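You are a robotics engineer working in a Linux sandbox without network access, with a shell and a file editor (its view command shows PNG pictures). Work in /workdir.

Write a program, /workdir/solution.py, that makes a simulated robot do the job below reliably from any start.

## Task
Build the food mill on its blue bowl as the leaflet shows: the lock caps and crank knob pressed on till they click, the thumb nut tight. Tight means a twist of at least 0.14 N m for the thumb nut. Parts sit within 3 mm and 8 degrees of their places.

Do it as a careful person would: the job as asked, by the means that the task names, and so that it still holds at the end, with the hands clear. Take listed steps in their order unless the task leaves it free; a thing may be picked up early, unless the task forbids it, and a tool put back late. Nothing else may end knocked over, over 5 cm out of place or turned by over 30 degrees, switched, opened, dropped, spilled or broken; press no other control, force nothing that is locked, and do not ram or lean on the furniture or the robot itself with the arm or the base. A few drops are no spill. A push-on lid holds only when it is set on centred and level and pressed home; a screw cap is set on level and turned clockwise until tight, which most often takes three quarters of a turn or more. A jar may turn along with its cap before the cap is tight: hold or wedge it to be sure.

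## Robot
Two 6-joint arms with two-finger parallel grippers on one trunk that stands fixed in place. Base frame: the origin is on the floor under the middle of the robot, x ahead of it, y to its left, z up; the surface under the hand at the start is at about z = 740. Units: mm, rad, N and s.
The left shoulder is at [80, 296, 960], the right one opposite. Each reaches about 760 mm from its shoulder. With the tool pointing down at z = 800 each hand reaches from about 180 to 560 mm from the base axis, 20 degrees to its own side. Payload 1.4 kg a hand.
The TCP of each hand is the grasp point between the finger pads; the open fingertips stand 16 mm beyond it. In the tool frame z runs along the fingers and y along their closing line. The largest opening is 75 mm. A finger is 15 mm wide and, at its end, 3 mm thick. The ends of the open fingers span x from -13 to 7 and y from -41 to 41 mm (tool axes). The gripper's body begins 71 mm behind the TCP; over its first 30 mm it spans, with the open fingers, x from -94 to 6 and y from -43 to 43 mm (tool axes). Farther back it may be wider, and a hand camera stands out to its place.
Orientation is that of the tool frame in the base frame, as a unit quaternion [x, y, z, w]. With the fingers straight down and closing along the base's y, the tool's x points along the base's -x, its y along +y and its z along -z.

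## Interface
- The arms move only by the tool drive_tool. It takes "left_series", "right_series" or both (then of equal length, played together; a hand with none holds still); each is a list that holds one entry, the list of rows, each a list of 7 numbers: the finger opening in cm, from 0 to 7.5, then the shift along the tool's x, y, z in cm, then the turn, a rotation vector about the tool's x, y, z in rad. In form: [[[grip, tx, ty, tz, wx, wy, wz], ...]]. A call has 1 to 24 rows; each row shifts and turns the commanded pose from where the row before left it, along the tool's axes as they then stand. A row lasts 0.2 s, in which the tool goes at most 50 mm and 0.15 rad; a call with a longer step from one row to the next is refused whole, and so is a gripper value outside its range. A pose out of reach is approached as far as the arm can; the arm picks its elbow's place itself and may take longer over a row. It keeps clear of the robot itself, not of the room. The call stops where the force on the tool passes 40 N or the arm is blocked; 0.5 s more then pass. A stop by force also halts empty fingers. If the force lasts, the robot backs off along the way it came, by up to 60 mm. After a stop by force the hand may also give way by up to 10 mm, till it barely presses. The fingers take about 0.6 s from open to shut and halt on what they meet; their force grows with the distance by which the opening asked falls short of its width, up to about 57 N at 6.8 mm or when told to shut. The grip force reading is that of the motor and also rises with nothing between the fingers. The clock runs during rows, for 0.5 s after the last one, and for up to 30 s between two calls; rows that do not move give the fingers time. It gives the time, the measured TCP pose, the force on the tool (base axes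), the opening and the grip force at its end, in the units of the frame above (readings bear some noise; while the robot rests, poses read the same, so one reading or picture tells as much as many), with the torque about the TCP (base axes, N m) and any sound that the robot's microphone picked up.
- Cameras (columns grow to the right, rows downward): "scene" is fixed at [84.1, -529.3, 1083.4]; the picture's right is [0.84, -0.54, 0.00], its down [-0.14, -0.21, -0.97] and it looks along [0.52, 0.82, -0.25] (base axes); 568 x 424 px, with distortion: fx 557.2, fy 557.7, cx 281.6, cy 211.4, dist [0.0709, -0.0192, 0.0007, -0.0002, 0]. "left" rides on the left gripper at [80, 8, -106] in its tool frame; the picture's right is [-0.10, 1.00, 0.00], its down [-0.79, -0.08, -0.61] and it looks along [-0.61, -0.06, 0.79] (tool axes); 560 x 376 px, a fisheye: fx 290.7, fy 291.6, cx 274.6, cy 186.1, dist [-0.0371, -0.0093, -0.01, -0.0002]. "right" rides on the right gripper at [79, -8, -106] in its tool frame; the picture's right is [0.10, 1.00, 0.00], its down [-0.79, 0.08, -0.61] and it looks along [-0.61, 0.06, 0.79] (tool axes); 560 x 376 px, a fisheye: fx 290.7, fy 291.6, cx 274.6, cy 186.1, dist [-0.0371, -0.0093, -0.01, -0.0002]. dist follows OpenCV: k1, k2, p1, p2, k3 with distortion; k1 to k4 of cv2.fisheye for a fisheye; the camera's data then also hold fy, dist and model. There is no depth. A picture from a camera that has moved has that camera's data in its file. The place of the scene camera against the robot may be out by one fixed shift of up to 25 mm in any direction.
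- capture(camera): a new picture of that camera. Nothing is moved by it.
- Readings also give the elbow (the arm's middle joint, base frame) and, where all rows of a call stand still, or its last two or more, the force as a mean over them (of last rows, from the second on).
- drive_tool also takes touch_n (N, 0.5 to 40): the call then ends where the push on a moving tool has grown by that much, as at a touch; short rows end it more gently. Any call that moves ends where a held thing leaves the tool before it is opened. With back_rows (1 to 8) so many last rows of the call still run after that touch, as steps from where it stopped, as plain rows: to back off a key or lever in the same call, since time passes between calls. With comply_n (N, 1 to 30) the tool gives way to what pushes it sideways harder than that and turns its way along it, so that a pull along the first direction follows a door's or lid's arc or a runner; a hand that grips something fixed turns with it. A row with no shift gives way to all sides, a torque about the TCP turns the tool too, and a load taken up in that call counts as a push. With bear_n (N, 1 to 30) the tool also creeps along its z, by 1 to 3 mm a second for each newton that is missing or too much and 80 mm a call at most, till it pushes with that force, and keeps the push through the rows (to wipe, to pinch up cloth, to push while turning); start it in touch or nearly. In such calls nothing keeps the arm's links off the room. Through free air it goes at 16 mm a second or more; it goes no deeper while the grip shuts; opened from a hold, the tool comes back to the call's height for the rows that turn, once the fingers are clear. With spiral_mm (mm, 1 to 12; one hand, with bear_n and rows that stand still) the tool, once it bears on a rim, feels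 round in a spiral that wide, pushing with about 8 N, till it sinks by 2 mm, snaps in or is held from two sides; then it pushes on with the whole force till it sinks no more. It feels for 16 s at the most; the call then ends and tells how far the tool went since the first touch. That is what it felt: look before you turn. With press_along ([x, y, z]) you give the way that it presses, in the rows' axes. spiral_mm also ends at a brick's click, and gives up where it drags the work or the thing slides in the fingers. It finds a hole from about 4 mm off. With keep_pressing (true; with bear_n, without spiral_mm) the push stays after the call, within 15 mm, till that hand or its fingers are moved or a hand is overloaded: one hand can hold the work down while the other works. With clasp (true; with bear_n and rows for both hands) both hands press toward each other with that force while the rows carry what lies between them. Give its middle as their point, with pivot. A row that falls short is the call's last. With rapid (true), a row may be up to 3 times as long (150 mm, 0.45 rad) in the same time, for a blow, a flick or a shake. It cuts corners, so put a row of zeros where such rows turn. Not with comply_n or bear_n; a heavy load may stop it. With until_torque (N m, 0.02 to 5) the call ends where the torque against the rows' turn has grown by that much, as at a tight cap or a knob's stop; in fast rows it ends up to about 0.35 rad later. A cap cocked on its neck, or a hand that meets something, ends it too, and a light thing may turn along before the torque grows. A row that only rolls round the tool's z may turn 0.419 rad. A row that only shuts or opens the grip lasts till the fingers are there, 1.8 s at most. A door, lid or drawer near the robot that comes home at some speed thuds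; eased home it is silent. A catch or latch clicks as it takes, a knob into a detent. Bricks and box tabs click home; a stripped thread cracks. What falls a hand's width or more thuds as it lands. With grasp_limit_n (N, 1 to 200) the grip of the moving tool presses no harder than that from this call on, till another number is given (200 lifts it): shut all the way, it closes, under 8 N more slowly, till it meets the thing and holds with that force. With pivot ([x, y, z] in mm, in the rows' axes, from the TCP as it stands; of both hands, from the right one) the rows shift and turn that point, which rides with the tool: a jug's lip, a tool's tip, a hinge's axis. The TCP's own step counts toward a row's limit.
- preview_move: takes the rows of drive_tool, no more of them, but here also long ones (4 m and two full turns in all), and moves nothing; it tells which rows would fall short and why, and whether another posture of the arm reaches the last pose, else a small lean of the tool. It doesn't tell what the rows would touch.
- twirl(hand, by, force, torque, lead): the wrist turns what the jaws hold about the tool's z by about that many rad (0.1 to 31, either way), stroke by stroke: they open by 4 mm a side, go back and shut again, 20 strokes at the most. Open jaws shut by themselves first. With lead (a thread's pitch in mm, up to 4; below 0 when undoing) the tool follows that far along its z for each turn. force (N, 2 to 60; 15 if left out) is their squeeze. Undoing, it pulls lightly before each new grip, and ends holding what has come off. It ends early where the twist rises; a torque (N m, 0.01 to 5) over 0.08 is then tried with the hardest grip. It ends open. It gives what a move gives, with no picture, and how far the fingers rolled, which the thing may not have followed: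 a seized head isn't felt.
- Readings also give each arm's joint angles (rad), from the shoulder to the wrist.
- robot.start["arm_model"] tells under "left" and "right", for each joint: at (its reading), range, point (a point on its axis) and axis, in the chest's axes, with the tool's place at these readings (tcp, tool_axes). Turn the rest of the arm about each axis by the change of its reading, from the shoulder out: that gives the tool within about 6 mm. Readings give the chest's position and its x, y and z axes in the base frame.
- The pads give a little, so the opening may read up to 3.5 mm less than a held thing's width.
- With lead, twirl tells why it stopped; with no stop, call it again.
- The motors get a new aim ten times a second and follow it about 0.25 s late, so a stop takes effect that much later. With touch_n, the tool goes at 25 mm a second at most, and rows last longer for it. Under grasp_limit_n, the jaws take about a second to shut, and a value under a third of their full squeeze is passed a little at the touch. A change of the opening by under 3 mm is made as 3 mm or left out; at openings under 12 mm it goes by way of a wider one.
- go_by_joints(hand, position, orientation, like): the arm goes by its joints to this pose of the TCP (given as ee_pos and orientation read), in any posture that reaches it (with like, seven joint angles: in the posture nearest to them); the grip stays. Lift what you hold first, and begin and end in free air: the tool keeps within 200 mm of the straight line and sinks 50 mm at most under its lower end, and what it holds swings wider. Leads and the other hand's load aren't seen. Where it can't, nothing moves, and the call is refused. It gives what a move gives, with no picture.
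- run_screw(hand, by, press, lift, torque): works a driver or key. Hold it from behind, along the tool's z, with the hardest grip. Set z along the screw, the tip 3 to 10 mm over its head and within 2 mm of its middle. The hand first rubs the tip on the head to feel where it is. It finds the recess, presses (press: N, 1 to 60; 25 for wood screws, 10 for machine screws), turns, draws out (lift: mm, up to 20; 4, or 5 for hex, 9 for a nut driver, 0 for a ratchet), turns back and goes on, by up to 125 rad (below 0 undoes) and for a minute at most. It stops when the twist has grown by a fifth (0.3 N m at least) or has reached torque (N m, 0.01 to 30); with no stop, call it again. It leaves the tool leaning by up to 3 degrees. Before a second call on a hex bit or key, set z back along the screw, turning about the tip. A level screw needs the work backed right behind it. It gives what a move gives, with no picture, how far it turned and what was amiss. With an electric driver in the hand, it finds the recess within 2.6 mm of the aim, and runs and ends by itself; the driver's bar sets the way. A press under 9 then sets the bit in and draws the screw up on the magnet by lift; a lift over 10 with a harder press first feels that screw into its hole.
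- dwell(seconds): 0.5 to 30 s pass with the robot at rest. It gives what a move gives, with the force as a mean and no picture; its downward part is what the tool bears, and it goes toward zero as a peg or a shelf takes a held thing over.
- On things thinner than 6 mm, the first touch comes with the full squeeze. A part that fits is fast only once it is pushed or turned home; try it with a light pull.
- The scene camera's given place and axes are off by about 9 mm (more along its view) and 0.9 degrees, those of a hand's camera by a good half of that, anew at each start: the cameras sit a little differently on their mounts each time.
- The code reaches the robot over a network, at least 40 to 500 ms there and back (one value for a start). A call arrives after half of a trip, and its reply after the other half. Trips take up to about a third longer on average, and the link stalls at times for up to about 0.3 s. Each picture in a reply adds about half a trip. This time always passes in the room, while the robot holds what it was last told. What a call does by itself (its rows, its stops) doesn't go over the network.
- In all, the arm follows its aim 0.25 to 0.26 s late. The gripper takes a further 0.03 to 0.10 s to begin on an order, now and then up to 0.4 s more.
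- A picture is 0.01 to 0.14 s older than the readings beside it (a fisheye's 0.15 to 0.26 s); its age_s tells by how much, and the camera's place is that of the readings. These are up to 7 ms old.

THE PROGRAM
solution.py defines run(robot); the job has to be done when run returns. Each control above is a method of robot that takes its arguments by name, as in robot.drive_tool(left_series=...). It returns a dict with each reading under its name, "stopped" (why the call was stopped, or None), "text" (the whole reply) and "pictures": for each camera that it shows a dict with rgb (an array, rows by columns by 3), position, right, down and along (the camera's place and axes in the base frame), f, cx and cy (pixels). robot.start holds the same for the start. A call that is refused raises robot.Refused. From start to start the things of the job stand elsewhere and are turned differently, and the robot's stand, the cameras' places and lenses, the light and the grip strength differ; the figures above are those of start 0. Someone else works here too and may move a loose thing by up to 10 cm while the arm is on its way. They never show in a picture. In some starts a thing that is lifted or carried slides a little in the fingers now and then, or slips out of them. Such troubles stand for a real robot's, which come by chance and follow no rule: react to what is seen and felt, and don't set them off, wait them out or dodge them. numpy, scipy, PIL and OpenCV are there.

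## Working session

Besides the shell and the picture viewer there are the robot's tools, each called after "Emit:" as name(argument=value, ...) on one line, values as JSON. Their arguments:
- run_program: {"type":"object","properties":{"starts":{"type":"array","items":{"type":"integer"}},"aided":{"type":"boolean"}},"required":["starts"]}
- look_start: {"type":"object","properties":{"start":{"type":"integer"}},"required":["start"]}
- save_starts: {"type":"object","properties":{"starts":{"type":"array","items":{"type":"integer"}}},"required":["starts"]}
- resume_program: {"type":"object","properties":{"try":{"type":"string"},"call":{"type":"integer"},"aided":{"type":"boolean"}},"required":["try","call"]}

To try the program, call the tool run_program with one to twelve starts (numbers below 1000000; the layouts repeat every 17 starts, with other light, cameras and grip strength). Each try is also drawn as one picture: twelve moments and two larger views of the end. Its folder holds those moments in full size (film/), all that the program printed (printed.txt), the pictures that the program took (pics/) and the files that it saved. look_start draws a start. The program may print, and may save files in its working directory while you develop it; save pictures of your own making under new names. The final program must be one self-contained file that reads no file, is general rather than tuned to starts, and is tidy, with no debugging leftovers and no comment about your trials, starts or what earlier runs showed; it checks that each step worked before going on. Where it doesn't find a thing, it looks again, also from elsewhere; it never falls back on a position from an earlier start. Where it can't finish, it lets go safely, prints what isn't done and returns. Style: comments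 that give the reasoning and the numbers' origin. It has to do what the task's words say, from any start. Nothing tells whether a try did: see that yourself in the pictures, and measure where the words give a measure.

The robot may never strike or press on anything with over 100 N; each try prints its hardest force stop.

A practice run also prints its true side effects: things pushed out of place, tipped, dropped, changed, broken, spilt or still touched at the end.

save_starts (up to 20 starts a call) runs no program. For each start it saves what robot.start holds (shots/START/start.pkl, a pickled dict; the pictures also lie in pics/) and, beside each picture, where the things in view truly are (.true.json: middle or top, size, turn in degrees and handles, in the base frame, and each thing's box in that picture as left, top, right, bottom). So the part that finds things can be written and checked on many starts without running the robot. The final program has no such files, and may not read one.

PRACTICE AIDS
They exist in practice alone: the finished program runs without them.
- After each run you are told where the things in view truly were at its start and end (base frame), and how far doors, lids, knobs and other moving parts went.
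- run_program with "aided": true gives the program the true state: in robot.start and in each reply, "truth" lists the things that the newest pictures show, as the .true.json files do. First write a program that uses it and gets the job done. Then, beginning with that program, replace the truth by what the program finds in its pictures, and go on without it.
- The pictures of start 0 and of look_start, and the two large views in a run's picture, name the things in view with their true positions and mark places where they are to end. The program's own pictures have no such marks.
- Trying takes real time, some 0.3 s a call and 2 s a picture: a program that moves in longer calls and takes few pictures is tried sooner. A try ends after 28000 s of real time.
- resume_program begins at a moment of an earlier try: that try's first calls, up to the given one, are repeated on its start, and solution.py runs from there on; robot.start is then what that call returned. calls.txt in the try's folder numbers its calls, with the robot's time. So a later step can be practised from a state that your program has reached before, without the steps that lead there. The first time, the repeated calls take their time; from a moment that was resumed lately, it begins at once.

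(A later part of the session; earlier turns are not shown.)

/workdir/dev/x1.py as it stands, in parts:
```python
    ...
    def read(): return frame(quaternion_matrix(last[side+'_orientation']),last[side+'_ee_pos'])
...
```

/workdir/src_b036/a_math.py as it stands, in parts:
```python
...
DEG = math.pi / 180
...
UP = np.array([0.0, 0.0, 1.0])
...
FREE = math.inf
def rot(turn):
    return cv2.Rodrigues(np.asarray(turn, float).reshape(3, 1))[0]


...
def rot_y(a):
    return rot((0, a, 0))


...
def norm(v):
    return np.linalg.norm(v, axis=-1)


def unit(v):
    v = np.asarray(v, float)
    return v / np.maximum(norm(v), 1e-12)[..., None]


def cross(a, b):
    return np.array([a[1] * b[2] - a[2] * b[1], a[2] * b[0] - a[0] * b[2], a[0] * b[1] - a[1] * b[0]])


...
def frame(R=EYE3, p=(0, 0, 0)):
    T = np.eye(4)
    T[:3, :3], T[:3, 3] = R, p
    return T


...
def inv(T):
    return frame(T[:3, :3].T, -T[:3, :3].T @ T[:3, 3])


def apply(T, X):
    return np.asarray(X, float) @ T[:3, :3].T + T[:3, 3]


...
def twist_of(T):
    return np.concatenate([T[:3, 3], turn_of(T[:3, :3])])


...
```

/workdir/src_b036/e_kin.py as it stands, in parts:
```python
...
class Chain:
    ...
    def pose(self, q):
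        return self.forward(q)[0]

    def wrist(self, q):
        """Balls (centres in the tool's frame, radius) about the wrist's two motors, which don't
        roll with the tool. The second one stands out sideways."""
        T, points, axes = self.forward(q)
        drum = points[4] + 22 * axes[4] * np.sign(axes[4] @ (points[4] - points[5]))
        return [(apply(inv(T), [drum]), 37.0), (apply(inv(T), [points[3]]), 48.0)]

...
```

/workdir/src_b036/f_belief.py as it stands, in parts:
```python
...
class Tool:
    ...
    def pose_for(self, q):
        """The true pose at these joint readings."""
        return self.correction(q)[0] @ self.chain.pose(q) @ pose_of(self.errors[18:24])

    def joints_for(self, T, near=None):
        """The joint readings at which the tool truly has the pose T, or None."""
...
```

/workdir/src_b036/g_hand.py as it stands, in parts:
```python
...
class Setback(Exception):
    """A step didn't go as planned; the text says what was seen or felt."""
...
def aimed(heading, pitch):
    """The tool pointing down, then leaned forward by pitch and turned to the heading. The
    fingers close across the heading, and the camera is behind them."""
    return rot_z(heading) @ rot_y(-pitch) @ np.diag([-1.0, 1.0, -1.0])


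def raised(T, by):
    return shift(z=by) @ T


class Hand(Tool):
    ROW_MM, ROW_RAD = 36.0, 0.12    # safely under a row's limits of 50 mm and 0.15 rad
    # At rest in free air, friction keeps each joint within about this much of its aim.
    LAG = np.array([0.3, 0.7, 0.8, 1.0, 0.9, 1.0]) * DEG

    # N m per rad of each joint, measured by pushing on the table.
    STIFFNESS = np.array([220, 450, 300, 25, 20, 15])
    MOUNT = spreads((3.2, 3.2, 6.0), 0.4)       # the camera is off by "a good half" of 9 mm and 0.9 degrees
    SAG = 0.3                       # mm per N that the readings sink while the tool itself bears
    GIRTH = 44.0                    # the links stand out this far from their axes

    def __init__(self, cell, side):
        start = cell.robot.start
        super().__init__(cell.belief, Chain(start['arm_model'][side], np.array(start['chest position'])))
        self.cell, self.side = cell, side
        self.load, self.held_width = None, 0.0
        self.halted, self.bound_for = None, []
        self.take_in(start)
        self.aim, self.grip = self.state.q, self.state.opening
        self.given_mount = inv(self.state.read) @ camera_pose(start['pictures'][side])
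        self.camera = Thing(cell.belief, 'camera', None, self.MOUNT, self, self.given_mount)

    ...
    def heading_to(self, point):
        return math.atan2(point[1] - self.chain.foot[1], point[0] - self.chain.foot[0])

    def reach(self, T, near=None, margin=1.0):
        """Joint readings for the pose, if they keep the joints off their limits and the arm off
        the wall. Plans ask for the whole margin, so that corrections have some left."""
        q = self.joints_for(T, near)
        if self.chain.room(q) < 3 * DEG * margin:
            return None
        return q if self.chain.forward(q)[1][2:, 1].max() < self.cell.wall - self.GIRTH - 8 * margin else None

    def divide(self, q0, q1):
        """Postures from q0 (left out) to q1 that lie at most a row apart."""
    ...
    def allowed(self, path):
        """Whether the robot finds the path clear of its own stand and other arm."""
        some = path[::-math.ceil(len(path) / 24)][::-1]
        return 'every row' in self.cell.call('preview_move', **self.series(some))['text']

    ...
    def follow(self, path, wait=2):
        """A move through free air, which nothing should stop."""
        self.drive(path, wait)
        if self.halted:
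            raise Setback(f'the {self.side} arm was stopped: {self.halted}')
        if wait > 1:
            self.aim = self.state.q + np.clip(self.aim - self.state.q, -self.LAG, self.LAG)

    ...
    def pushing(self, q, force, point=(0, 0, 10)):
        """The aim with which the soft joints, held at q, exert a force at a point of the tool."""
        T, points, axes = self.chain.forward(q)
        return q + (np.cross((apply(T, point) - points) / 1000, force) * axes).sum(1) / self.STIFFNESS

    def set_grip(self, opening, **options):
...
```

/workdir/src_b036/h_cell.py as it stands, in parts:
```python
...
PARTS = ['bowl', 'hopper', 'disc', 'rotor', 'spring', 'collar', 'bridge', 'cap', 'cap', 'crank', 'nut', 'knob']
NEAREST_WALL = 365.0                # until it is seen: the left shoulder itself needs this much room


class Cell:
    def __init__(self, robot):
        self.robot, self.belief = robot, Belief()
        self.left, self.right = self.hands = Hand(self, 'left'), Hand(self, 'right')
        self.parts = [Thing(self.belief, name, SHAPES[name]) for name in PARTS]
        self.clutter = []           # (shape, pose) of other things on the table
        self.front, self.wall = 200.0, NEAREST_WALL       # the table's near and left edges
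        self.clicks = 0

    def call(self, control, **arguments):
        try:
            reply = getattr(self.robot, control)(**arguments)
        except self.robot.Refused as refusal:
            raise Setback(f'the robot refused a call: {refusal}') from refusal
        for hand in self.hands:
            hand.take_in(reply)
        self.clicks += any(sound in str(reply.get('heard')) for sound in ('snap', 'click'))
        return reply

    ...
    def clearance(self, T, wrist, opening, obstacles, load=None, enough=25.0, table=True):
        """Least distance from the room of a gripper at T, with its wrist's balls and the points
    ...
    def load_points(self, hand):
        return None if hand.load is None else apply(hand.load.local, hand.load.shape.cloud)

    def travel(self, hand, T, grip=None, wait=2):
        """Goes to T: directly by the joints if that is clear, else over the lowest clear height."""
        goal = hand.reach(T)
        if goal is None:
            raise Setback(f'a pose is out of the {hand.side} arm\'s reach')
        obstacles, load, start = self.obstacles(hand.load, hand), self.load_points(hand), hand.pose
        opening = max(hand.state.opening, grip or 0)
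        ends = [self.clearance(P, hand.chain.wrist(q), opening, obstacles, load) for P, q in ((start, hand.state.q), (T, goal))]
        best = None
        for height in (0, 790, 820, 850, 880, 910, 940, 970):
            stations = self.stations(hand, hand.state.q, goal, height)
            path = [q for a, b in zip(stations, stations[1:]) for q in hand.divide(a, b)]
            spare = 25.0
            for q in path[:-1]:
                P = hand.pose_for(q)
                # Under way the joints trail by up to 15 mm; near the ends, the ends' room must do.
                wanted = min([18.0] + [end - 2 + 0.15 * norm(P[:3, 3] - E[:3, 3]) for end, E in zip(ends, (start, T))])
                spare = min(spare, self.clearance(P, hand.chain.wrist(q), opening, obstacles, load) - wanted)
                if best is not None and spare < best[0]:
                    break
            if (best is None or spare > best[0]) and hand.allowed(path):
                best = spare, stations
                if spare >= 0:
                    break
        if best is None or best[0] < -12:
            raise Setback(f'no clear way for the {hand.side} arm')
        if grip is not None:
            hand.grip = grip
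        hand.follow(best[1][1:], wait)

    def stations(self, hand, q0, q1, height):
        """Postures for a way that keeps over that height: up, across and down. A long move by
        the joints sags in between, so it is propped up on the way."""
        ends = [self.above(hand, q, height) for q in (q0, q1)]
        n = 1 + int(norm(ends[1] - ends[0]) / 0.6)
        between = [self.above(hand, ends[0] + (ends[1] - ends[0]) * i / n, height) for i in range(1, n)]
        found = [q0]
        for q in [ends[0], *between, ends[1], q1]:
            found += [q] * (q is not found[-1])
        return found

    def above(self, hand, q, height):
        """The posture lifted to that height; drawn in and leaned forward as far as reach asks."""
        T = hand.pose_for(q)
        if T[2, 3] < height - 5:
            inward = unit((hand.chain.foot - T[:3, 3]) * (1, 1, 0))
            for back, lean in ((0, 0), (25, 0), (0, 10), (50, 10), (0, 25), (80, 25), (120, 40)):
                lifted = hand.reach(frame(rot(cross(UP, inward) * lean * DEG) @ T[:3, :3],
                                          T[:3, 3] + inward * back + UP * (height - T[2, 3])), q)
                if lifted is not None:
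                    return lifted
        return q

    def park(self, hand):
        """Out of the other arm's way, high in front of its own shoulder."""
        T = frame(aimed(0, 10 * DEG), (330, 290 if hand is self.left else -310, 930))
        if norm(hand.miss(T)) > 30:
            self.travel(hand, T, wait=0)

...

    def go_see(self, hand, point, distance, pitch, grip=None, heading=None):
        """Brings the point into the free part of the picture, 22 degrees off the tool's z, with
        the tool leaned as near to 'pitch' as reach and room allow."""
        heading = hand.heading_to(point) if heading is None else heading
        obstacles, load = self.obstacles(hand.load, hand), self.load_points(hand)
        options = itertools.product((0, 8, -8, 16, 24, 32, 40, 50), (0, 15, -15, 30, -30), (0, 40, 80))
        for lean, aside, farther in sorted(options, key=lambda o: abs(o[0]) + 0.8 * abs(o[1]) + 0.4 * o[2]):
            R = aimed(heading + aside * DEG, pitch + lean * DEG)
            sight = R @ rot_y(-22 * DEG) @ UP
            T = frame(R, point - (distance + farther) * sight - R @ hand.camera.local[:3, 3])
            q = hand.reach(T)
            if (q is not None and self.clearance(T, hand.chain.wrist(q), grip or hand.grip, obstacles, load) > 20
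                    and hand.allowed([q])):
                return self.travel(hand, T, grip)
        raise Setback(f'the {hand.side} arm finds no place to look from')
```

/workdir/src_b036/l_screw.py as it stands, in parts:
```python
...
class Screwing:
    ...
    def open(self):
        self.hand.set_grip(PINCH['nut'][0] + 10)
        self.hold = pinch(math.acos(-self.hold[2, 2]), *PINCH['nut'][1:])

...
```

```bash
cd /workdir && python - <<'E'
import re
def sub(f,a,b):
    p='src/'+f; s=open(p).read(); assert s.count(a)==1,(f,a,s.count(a)); open(p,'w').write(s.replace(a,b))
def between(f,a,b,new):
    p='src/'+f; s=open(p).read(); i=s.index(a); j=s.index(b,i) if b else len(s); open(p,'w').write(s[:i]+new+s[j:])

# ---- hand
sub('g_hand.py','''        """Joint readings for the pose, if they keep the joints off their limits and the arm off
        the wall. Plans ask for the whole margin, so that corrections have some left."""
        q = self.joints_for(T, near)
        if self.chain.room(q) < 3 * DEG * margin:
''','''        """Joint readings for the pose, if they keep the joints off their limits, the elbow bent
        and the arm off the wall. Plans ask for the whole margin, so that corrections have some left."""
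        q = self.joints_for(T, near)
        if self.chain.room(q) < 3 * DEG * margin or q[2] < self.STRETCHED + 0.2 * margin:
''')
sub('g_hand.py','''    GIRTH = 44.0                    # the links stand out this far from their axes
''','''    GIRTH = 44.0                    # the links stand out this far from their axes
    STRETCHED = 0.65                # with the elbow straighter than this, the arm shakes
    # The robot drops a command that leads the tool by about 120 mm or 26 degrees.
    LEAD = np.array([100.0, 21 * DEG])
''')
sub('g_hand.py','''        self.load, self.held_width = None, 0.0
''','''        self.load, self.hold, self.held_width = None, None, 0.0
''')
sub('g_hand.py','''        return q + (np.cross((apply(T, point) - points) / 1000, force) * axes).sum(1) / self.STIFFNESS
''','''        lead = (np.cross((apply(T, point) - points) / 1000, force) * axes).sum(1) / self.STIFFNESS
        sizes = norm(twist_of(inv(T) @ self.chain.pose(q + lead)).reshape(2, 3))
        return q + lead / max(1.0, *sizes / self.LEAD)
''')

# ---- cell
sub('h_cell.py','''NEAREST_WALL = 365.0                # until it is seen: the left shoulder itself needs this much room
''','''NEAREST_WALL = 365.0                # until it is seen: the left shoulder itself needs this much room
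BERTH = 32.0                        # room wanted under way: at full speed the soft arm strays by 25 mm
''')
sub('h_cell.py','''        self.clicks = 0
''','''        self.clicked = False        # whether the part being put on has been heard to click
''')
sub('h_cell.py','''        self.clicks += any(''','''        self.clicked |= any(''')
between('h_cell.py','    def travel(self','    def stations(self','''    def way(self, hand, T, grip=None):
        """Rows to T: directly by the joints if that is clear, else over the lowest clear height.
        They are shorter, so slower, where there is little room. Gives the least share of the
        wanted room that they leave, and the rows."""
        goal = hand.reach(T, margin=0.5)
        if goal is None:
            raise Setback(f'a pose is out of the {hand.side} arm\\'s reach')
        obstacles, load = self.obstacles(hand.load, hand), self.load_points(hand)
        opening = max(hand.state.opening, grip or 0)

        def room(q):
            P = hand.pose_for(q)
            return P[:3, 3], self.clearance(P, hand.chain.wrist(q), opening, obstacles, load, 60.0)

        ends, best = [room(hand.state.q), room(goal)], (-FREE, None)
        for height in (0, *range(790, 1001, 30)):
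            stations = self.stations(hand, hand.state.q, goal, height)
            share, gap, path = 1.0, ends[0][1], []
            for a, b in zip(stations, stations[1:]):
                rows, t = len(hand.divide(a, b)), 0.0
                while t < 1 and share > best[0]:
                    t = min(1.0, t + max(gap / 60, 0.3) / rows)
                    path.append(a + (b - a) * t)
                    at, gap = room(path[-1])
                    # Near the ends, the ends' own room must do.
                    wanted = min([BERTH] + [end - 2 + 0.2 * norm(at - place) for place, end in ends])
                    share = min(share, 1 + (gap - wanted) / (max(wanted, 0) + 6))
            if share > best[0] and hand.allowed(path):
                best = share, path
                if share >= 1:
                    break
        return best

    def travel(self, hand, T, grip=None, wait=2):
        self.take(hand, *self.way(hand, T, grip), grip, wait)

    def take(self, hand, share, path, grip, wait=2):
        if share < 0.3:
            raise Setback(f'no clear way for the {hand.side} arm')
        if grip is not None:
            hand.grip = grip
        hand.follow(path, wait)

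''')
between('h_cell.py','    def above(self','    def park(self','''    def above(self, hand, q, height):
        """The posture lifted to that height and off the wall; drawn in and leaned forward as far
        as reach asks."""
        T = hand.pose_for(q)
        if T[2, 3] < height - 5:
            T = raised(T, height - T[2, 3])
            T[1, 3] -= BERTH - self.clearance(T, hand.chain.wrist(q), 75, [], self.load_points(hand), BERTH, False)
            inward = unit((hand.chain.foot - T[:3, 3]) * (1, 1, 0))
            for back, lean in ((0, 0), (25, 0), (0, 10), (50, 10), (0, 25), (80, 25), (120, 40)):
                lifted = hand.reach(frame(rot(cross(UP, inward) * lean * DEG) @ T[:3, :3], T[:3, 3] + inward * back), q)
                if lifted is not None:
                    return lifted
        return q

''')
between('h_cell.py','    def go_see(self',None,'''    def viewpoints(self, hand, point, distance, pitch, grip, heading):
        """Poses that bring the point into the free part of the picture, 22 degrees off the
        tool's z; first those with the tool nearest to the pitch and heading."""
        obstacles, load = self.obstacles(hand.load, hand), self.load_points(hand)
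        options = itertools.product((0, 8, -8, 16, 24, 32, 40, 50), (0, 15, -15, 30, -30), (0, 40, 80))
        for lean, aside, farther in sorted(options, key=lambda o: abs(o[0]) + 0.8 * abs(o[1]) + 0.4 * o[2]):
            R = aimed(heading + aside * DEG, pitch + lean * DEG)
            sight = R @ rot_y(-22 * DEG) @ UP
            T = frame(R, point - (distance + farther) * sight - R @ hand.camera.local[:3, 3])
            q = hand.reach(T)
            if q is not None and self.clearance(T, hand.chain.wrist(q), grip, obstacles, load) > 24 and hand.allowed([q]):
                yield T

    def go_see(self, hand, point, distance, pitch, grip=75, heading=None):
        heading = hand.heading_to(point) if heading is None else heading
        best = -FREE, None
        for T in itertools.islice(self.viewpoints(hand, point, distance, pitch, grip, heading), 6):
            best = max(best, self.way(hand, T, grip), key=lambda way: way[0])
            if best[0] > 0.6:
                break
        self.take(hand, *best, grip)
''')
E
cat mock.py | head -80; grep -n "go_see(" src/*.py | cut -c1-170
```

```text
# kinematic stand-in: perfect tracking, no contact, vision always agrees
import sys,json,os,traceback
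src=open('/workdir/solution.py').read(); exec(compile(src,'solution.py','exec'))
from scipy.spatial.transform import Rotation as Rot
def layout(s):
    import glob
    T={}
    for f in glob.glob(f'/workdir/shots/{s}/pics/*.true.json'):
        for t in json.load(open(f))['things']: T[(t['name'],tuple(t['centre']))]=t
    if os.path.exists(f'/workdir/layouts/{s}.json'):
        for t in json.load(open(f'/workdir/layouts/{s}.json')): T[(t['name'],tuple(t['centre']))]=t
    return list(T.values())
class Fake:
    class Refused(Exception): pass
    def __init__(s,n):
        s.start=pickle.load(open(f'/workdir/shots/{n}/start.pkl','rb')); s.start['truth']=layout(n); s.last={k:v for k,v in s.start.items() if k not in('pictures','arm_model')}; s.K={};s.T={};s.q={};s.M={}
        for side in('left','right'):
            s.K[side]=Chain(s.start['arm_model'][side],np.array(s.start['chest position'])); s.T[side]=frame(quaternion_matrix(s.start[side+'_orientation']),s.start[side+'_ee_pos'])
            s.q[side]=np.array(s.start[side+'_joint angles'])[JOINTS]; s.M[side]=inv(s.T[side])@camera_pose(s.start['pictures'][side])
    def preview_move(s,**k): return dict(text='every row')
    def drive_tool(s,**k):
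        for side in('left','right'):
            rows=k.get(side+'_series',[[]])[0]; assert len(rows)<=24
            for r in rows:
                assert 0<=r[0]<=7.5 and norm(r[1:4])<5 and norm(r[4:])<.15,r
                s.T[side]=s.T[side]@pose_of(np.array(r[1:])*(10,10,10,1,1,1)); s.q[side]=s.K[side].solve(s.T[side],s.q[side]); assert s.K[side].room(s.q[side])>-0.02
                s.last[side+'_opening']=r[0]*10
            s.last.update({side+'_ee_pos':s.T[side][:3,3],side+'_orientation':Rot.from_matrix(s.T[side][:3,:3]).as_quat(),side+'_joint angles':np.insert(s.q[side],2,0)})
        return dict(s.last,stopped=None,text='')
    def capture(s,camera):
        C=s.T[camera]@s.M[camera]; return dict(pictures={camera:dict(s.start['pictures'][camera],right=C[:3,0],down=C[:3,1],along=C[:3,2],position=C[:3,3])})
class F: good=True; match=1.; seen=1.; X=[]
Cell.measure=lambda self,view,things:{t:F for t in things}
Cell.measure_fingers=lambda s,v:F
film=lambda c:None
if __name__=='__main__':
    os.makedirs('/tmp/mock',exist_ok=True); os.chdir('/tmp/mock')
    for n in sys.argv[1:]:
        t0=time.time(); print('=== layout',n)
        try: run(Fake(int(n)))
        except Exception: traceback.print_exc(limit=-3)
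        print('cpu %.0f s'%(time.time()-t0))
src/h_cell.py:260:    def go_see(self, hand, point, distance, pitch, grip=75, heading=None):
src/i_find.py:256:                cell.go_see(hand, np.array([x, y, TABLE]), distance, (10 if x > 450 else -5) * DEG, 40 if hand.grip > 60 else 75)
src/i_find.py:300:        cell.go_see(hand, part.middle, 230, 15 * DEG, 75)
src/i_find.py:316:            self.cell.go_see(hand, part.middle, 210, 25 * DEG, 75, heading + aside * wrap(axis - heading, math.pi))
src/k_build.py:69:        cell.go_see(cell.right, apply(carrier.pose @ seat, max(meets, rise - 30) * UP),
src/k_build.py:135:                cell.go_see(hand, part.middle, 200, pitch * DEG, 75)
src/k_build.py:154:            cell.go_see(self.hand, apply(rotor.pose, 60 * UP), 220, pitch * DEG, 75,
```

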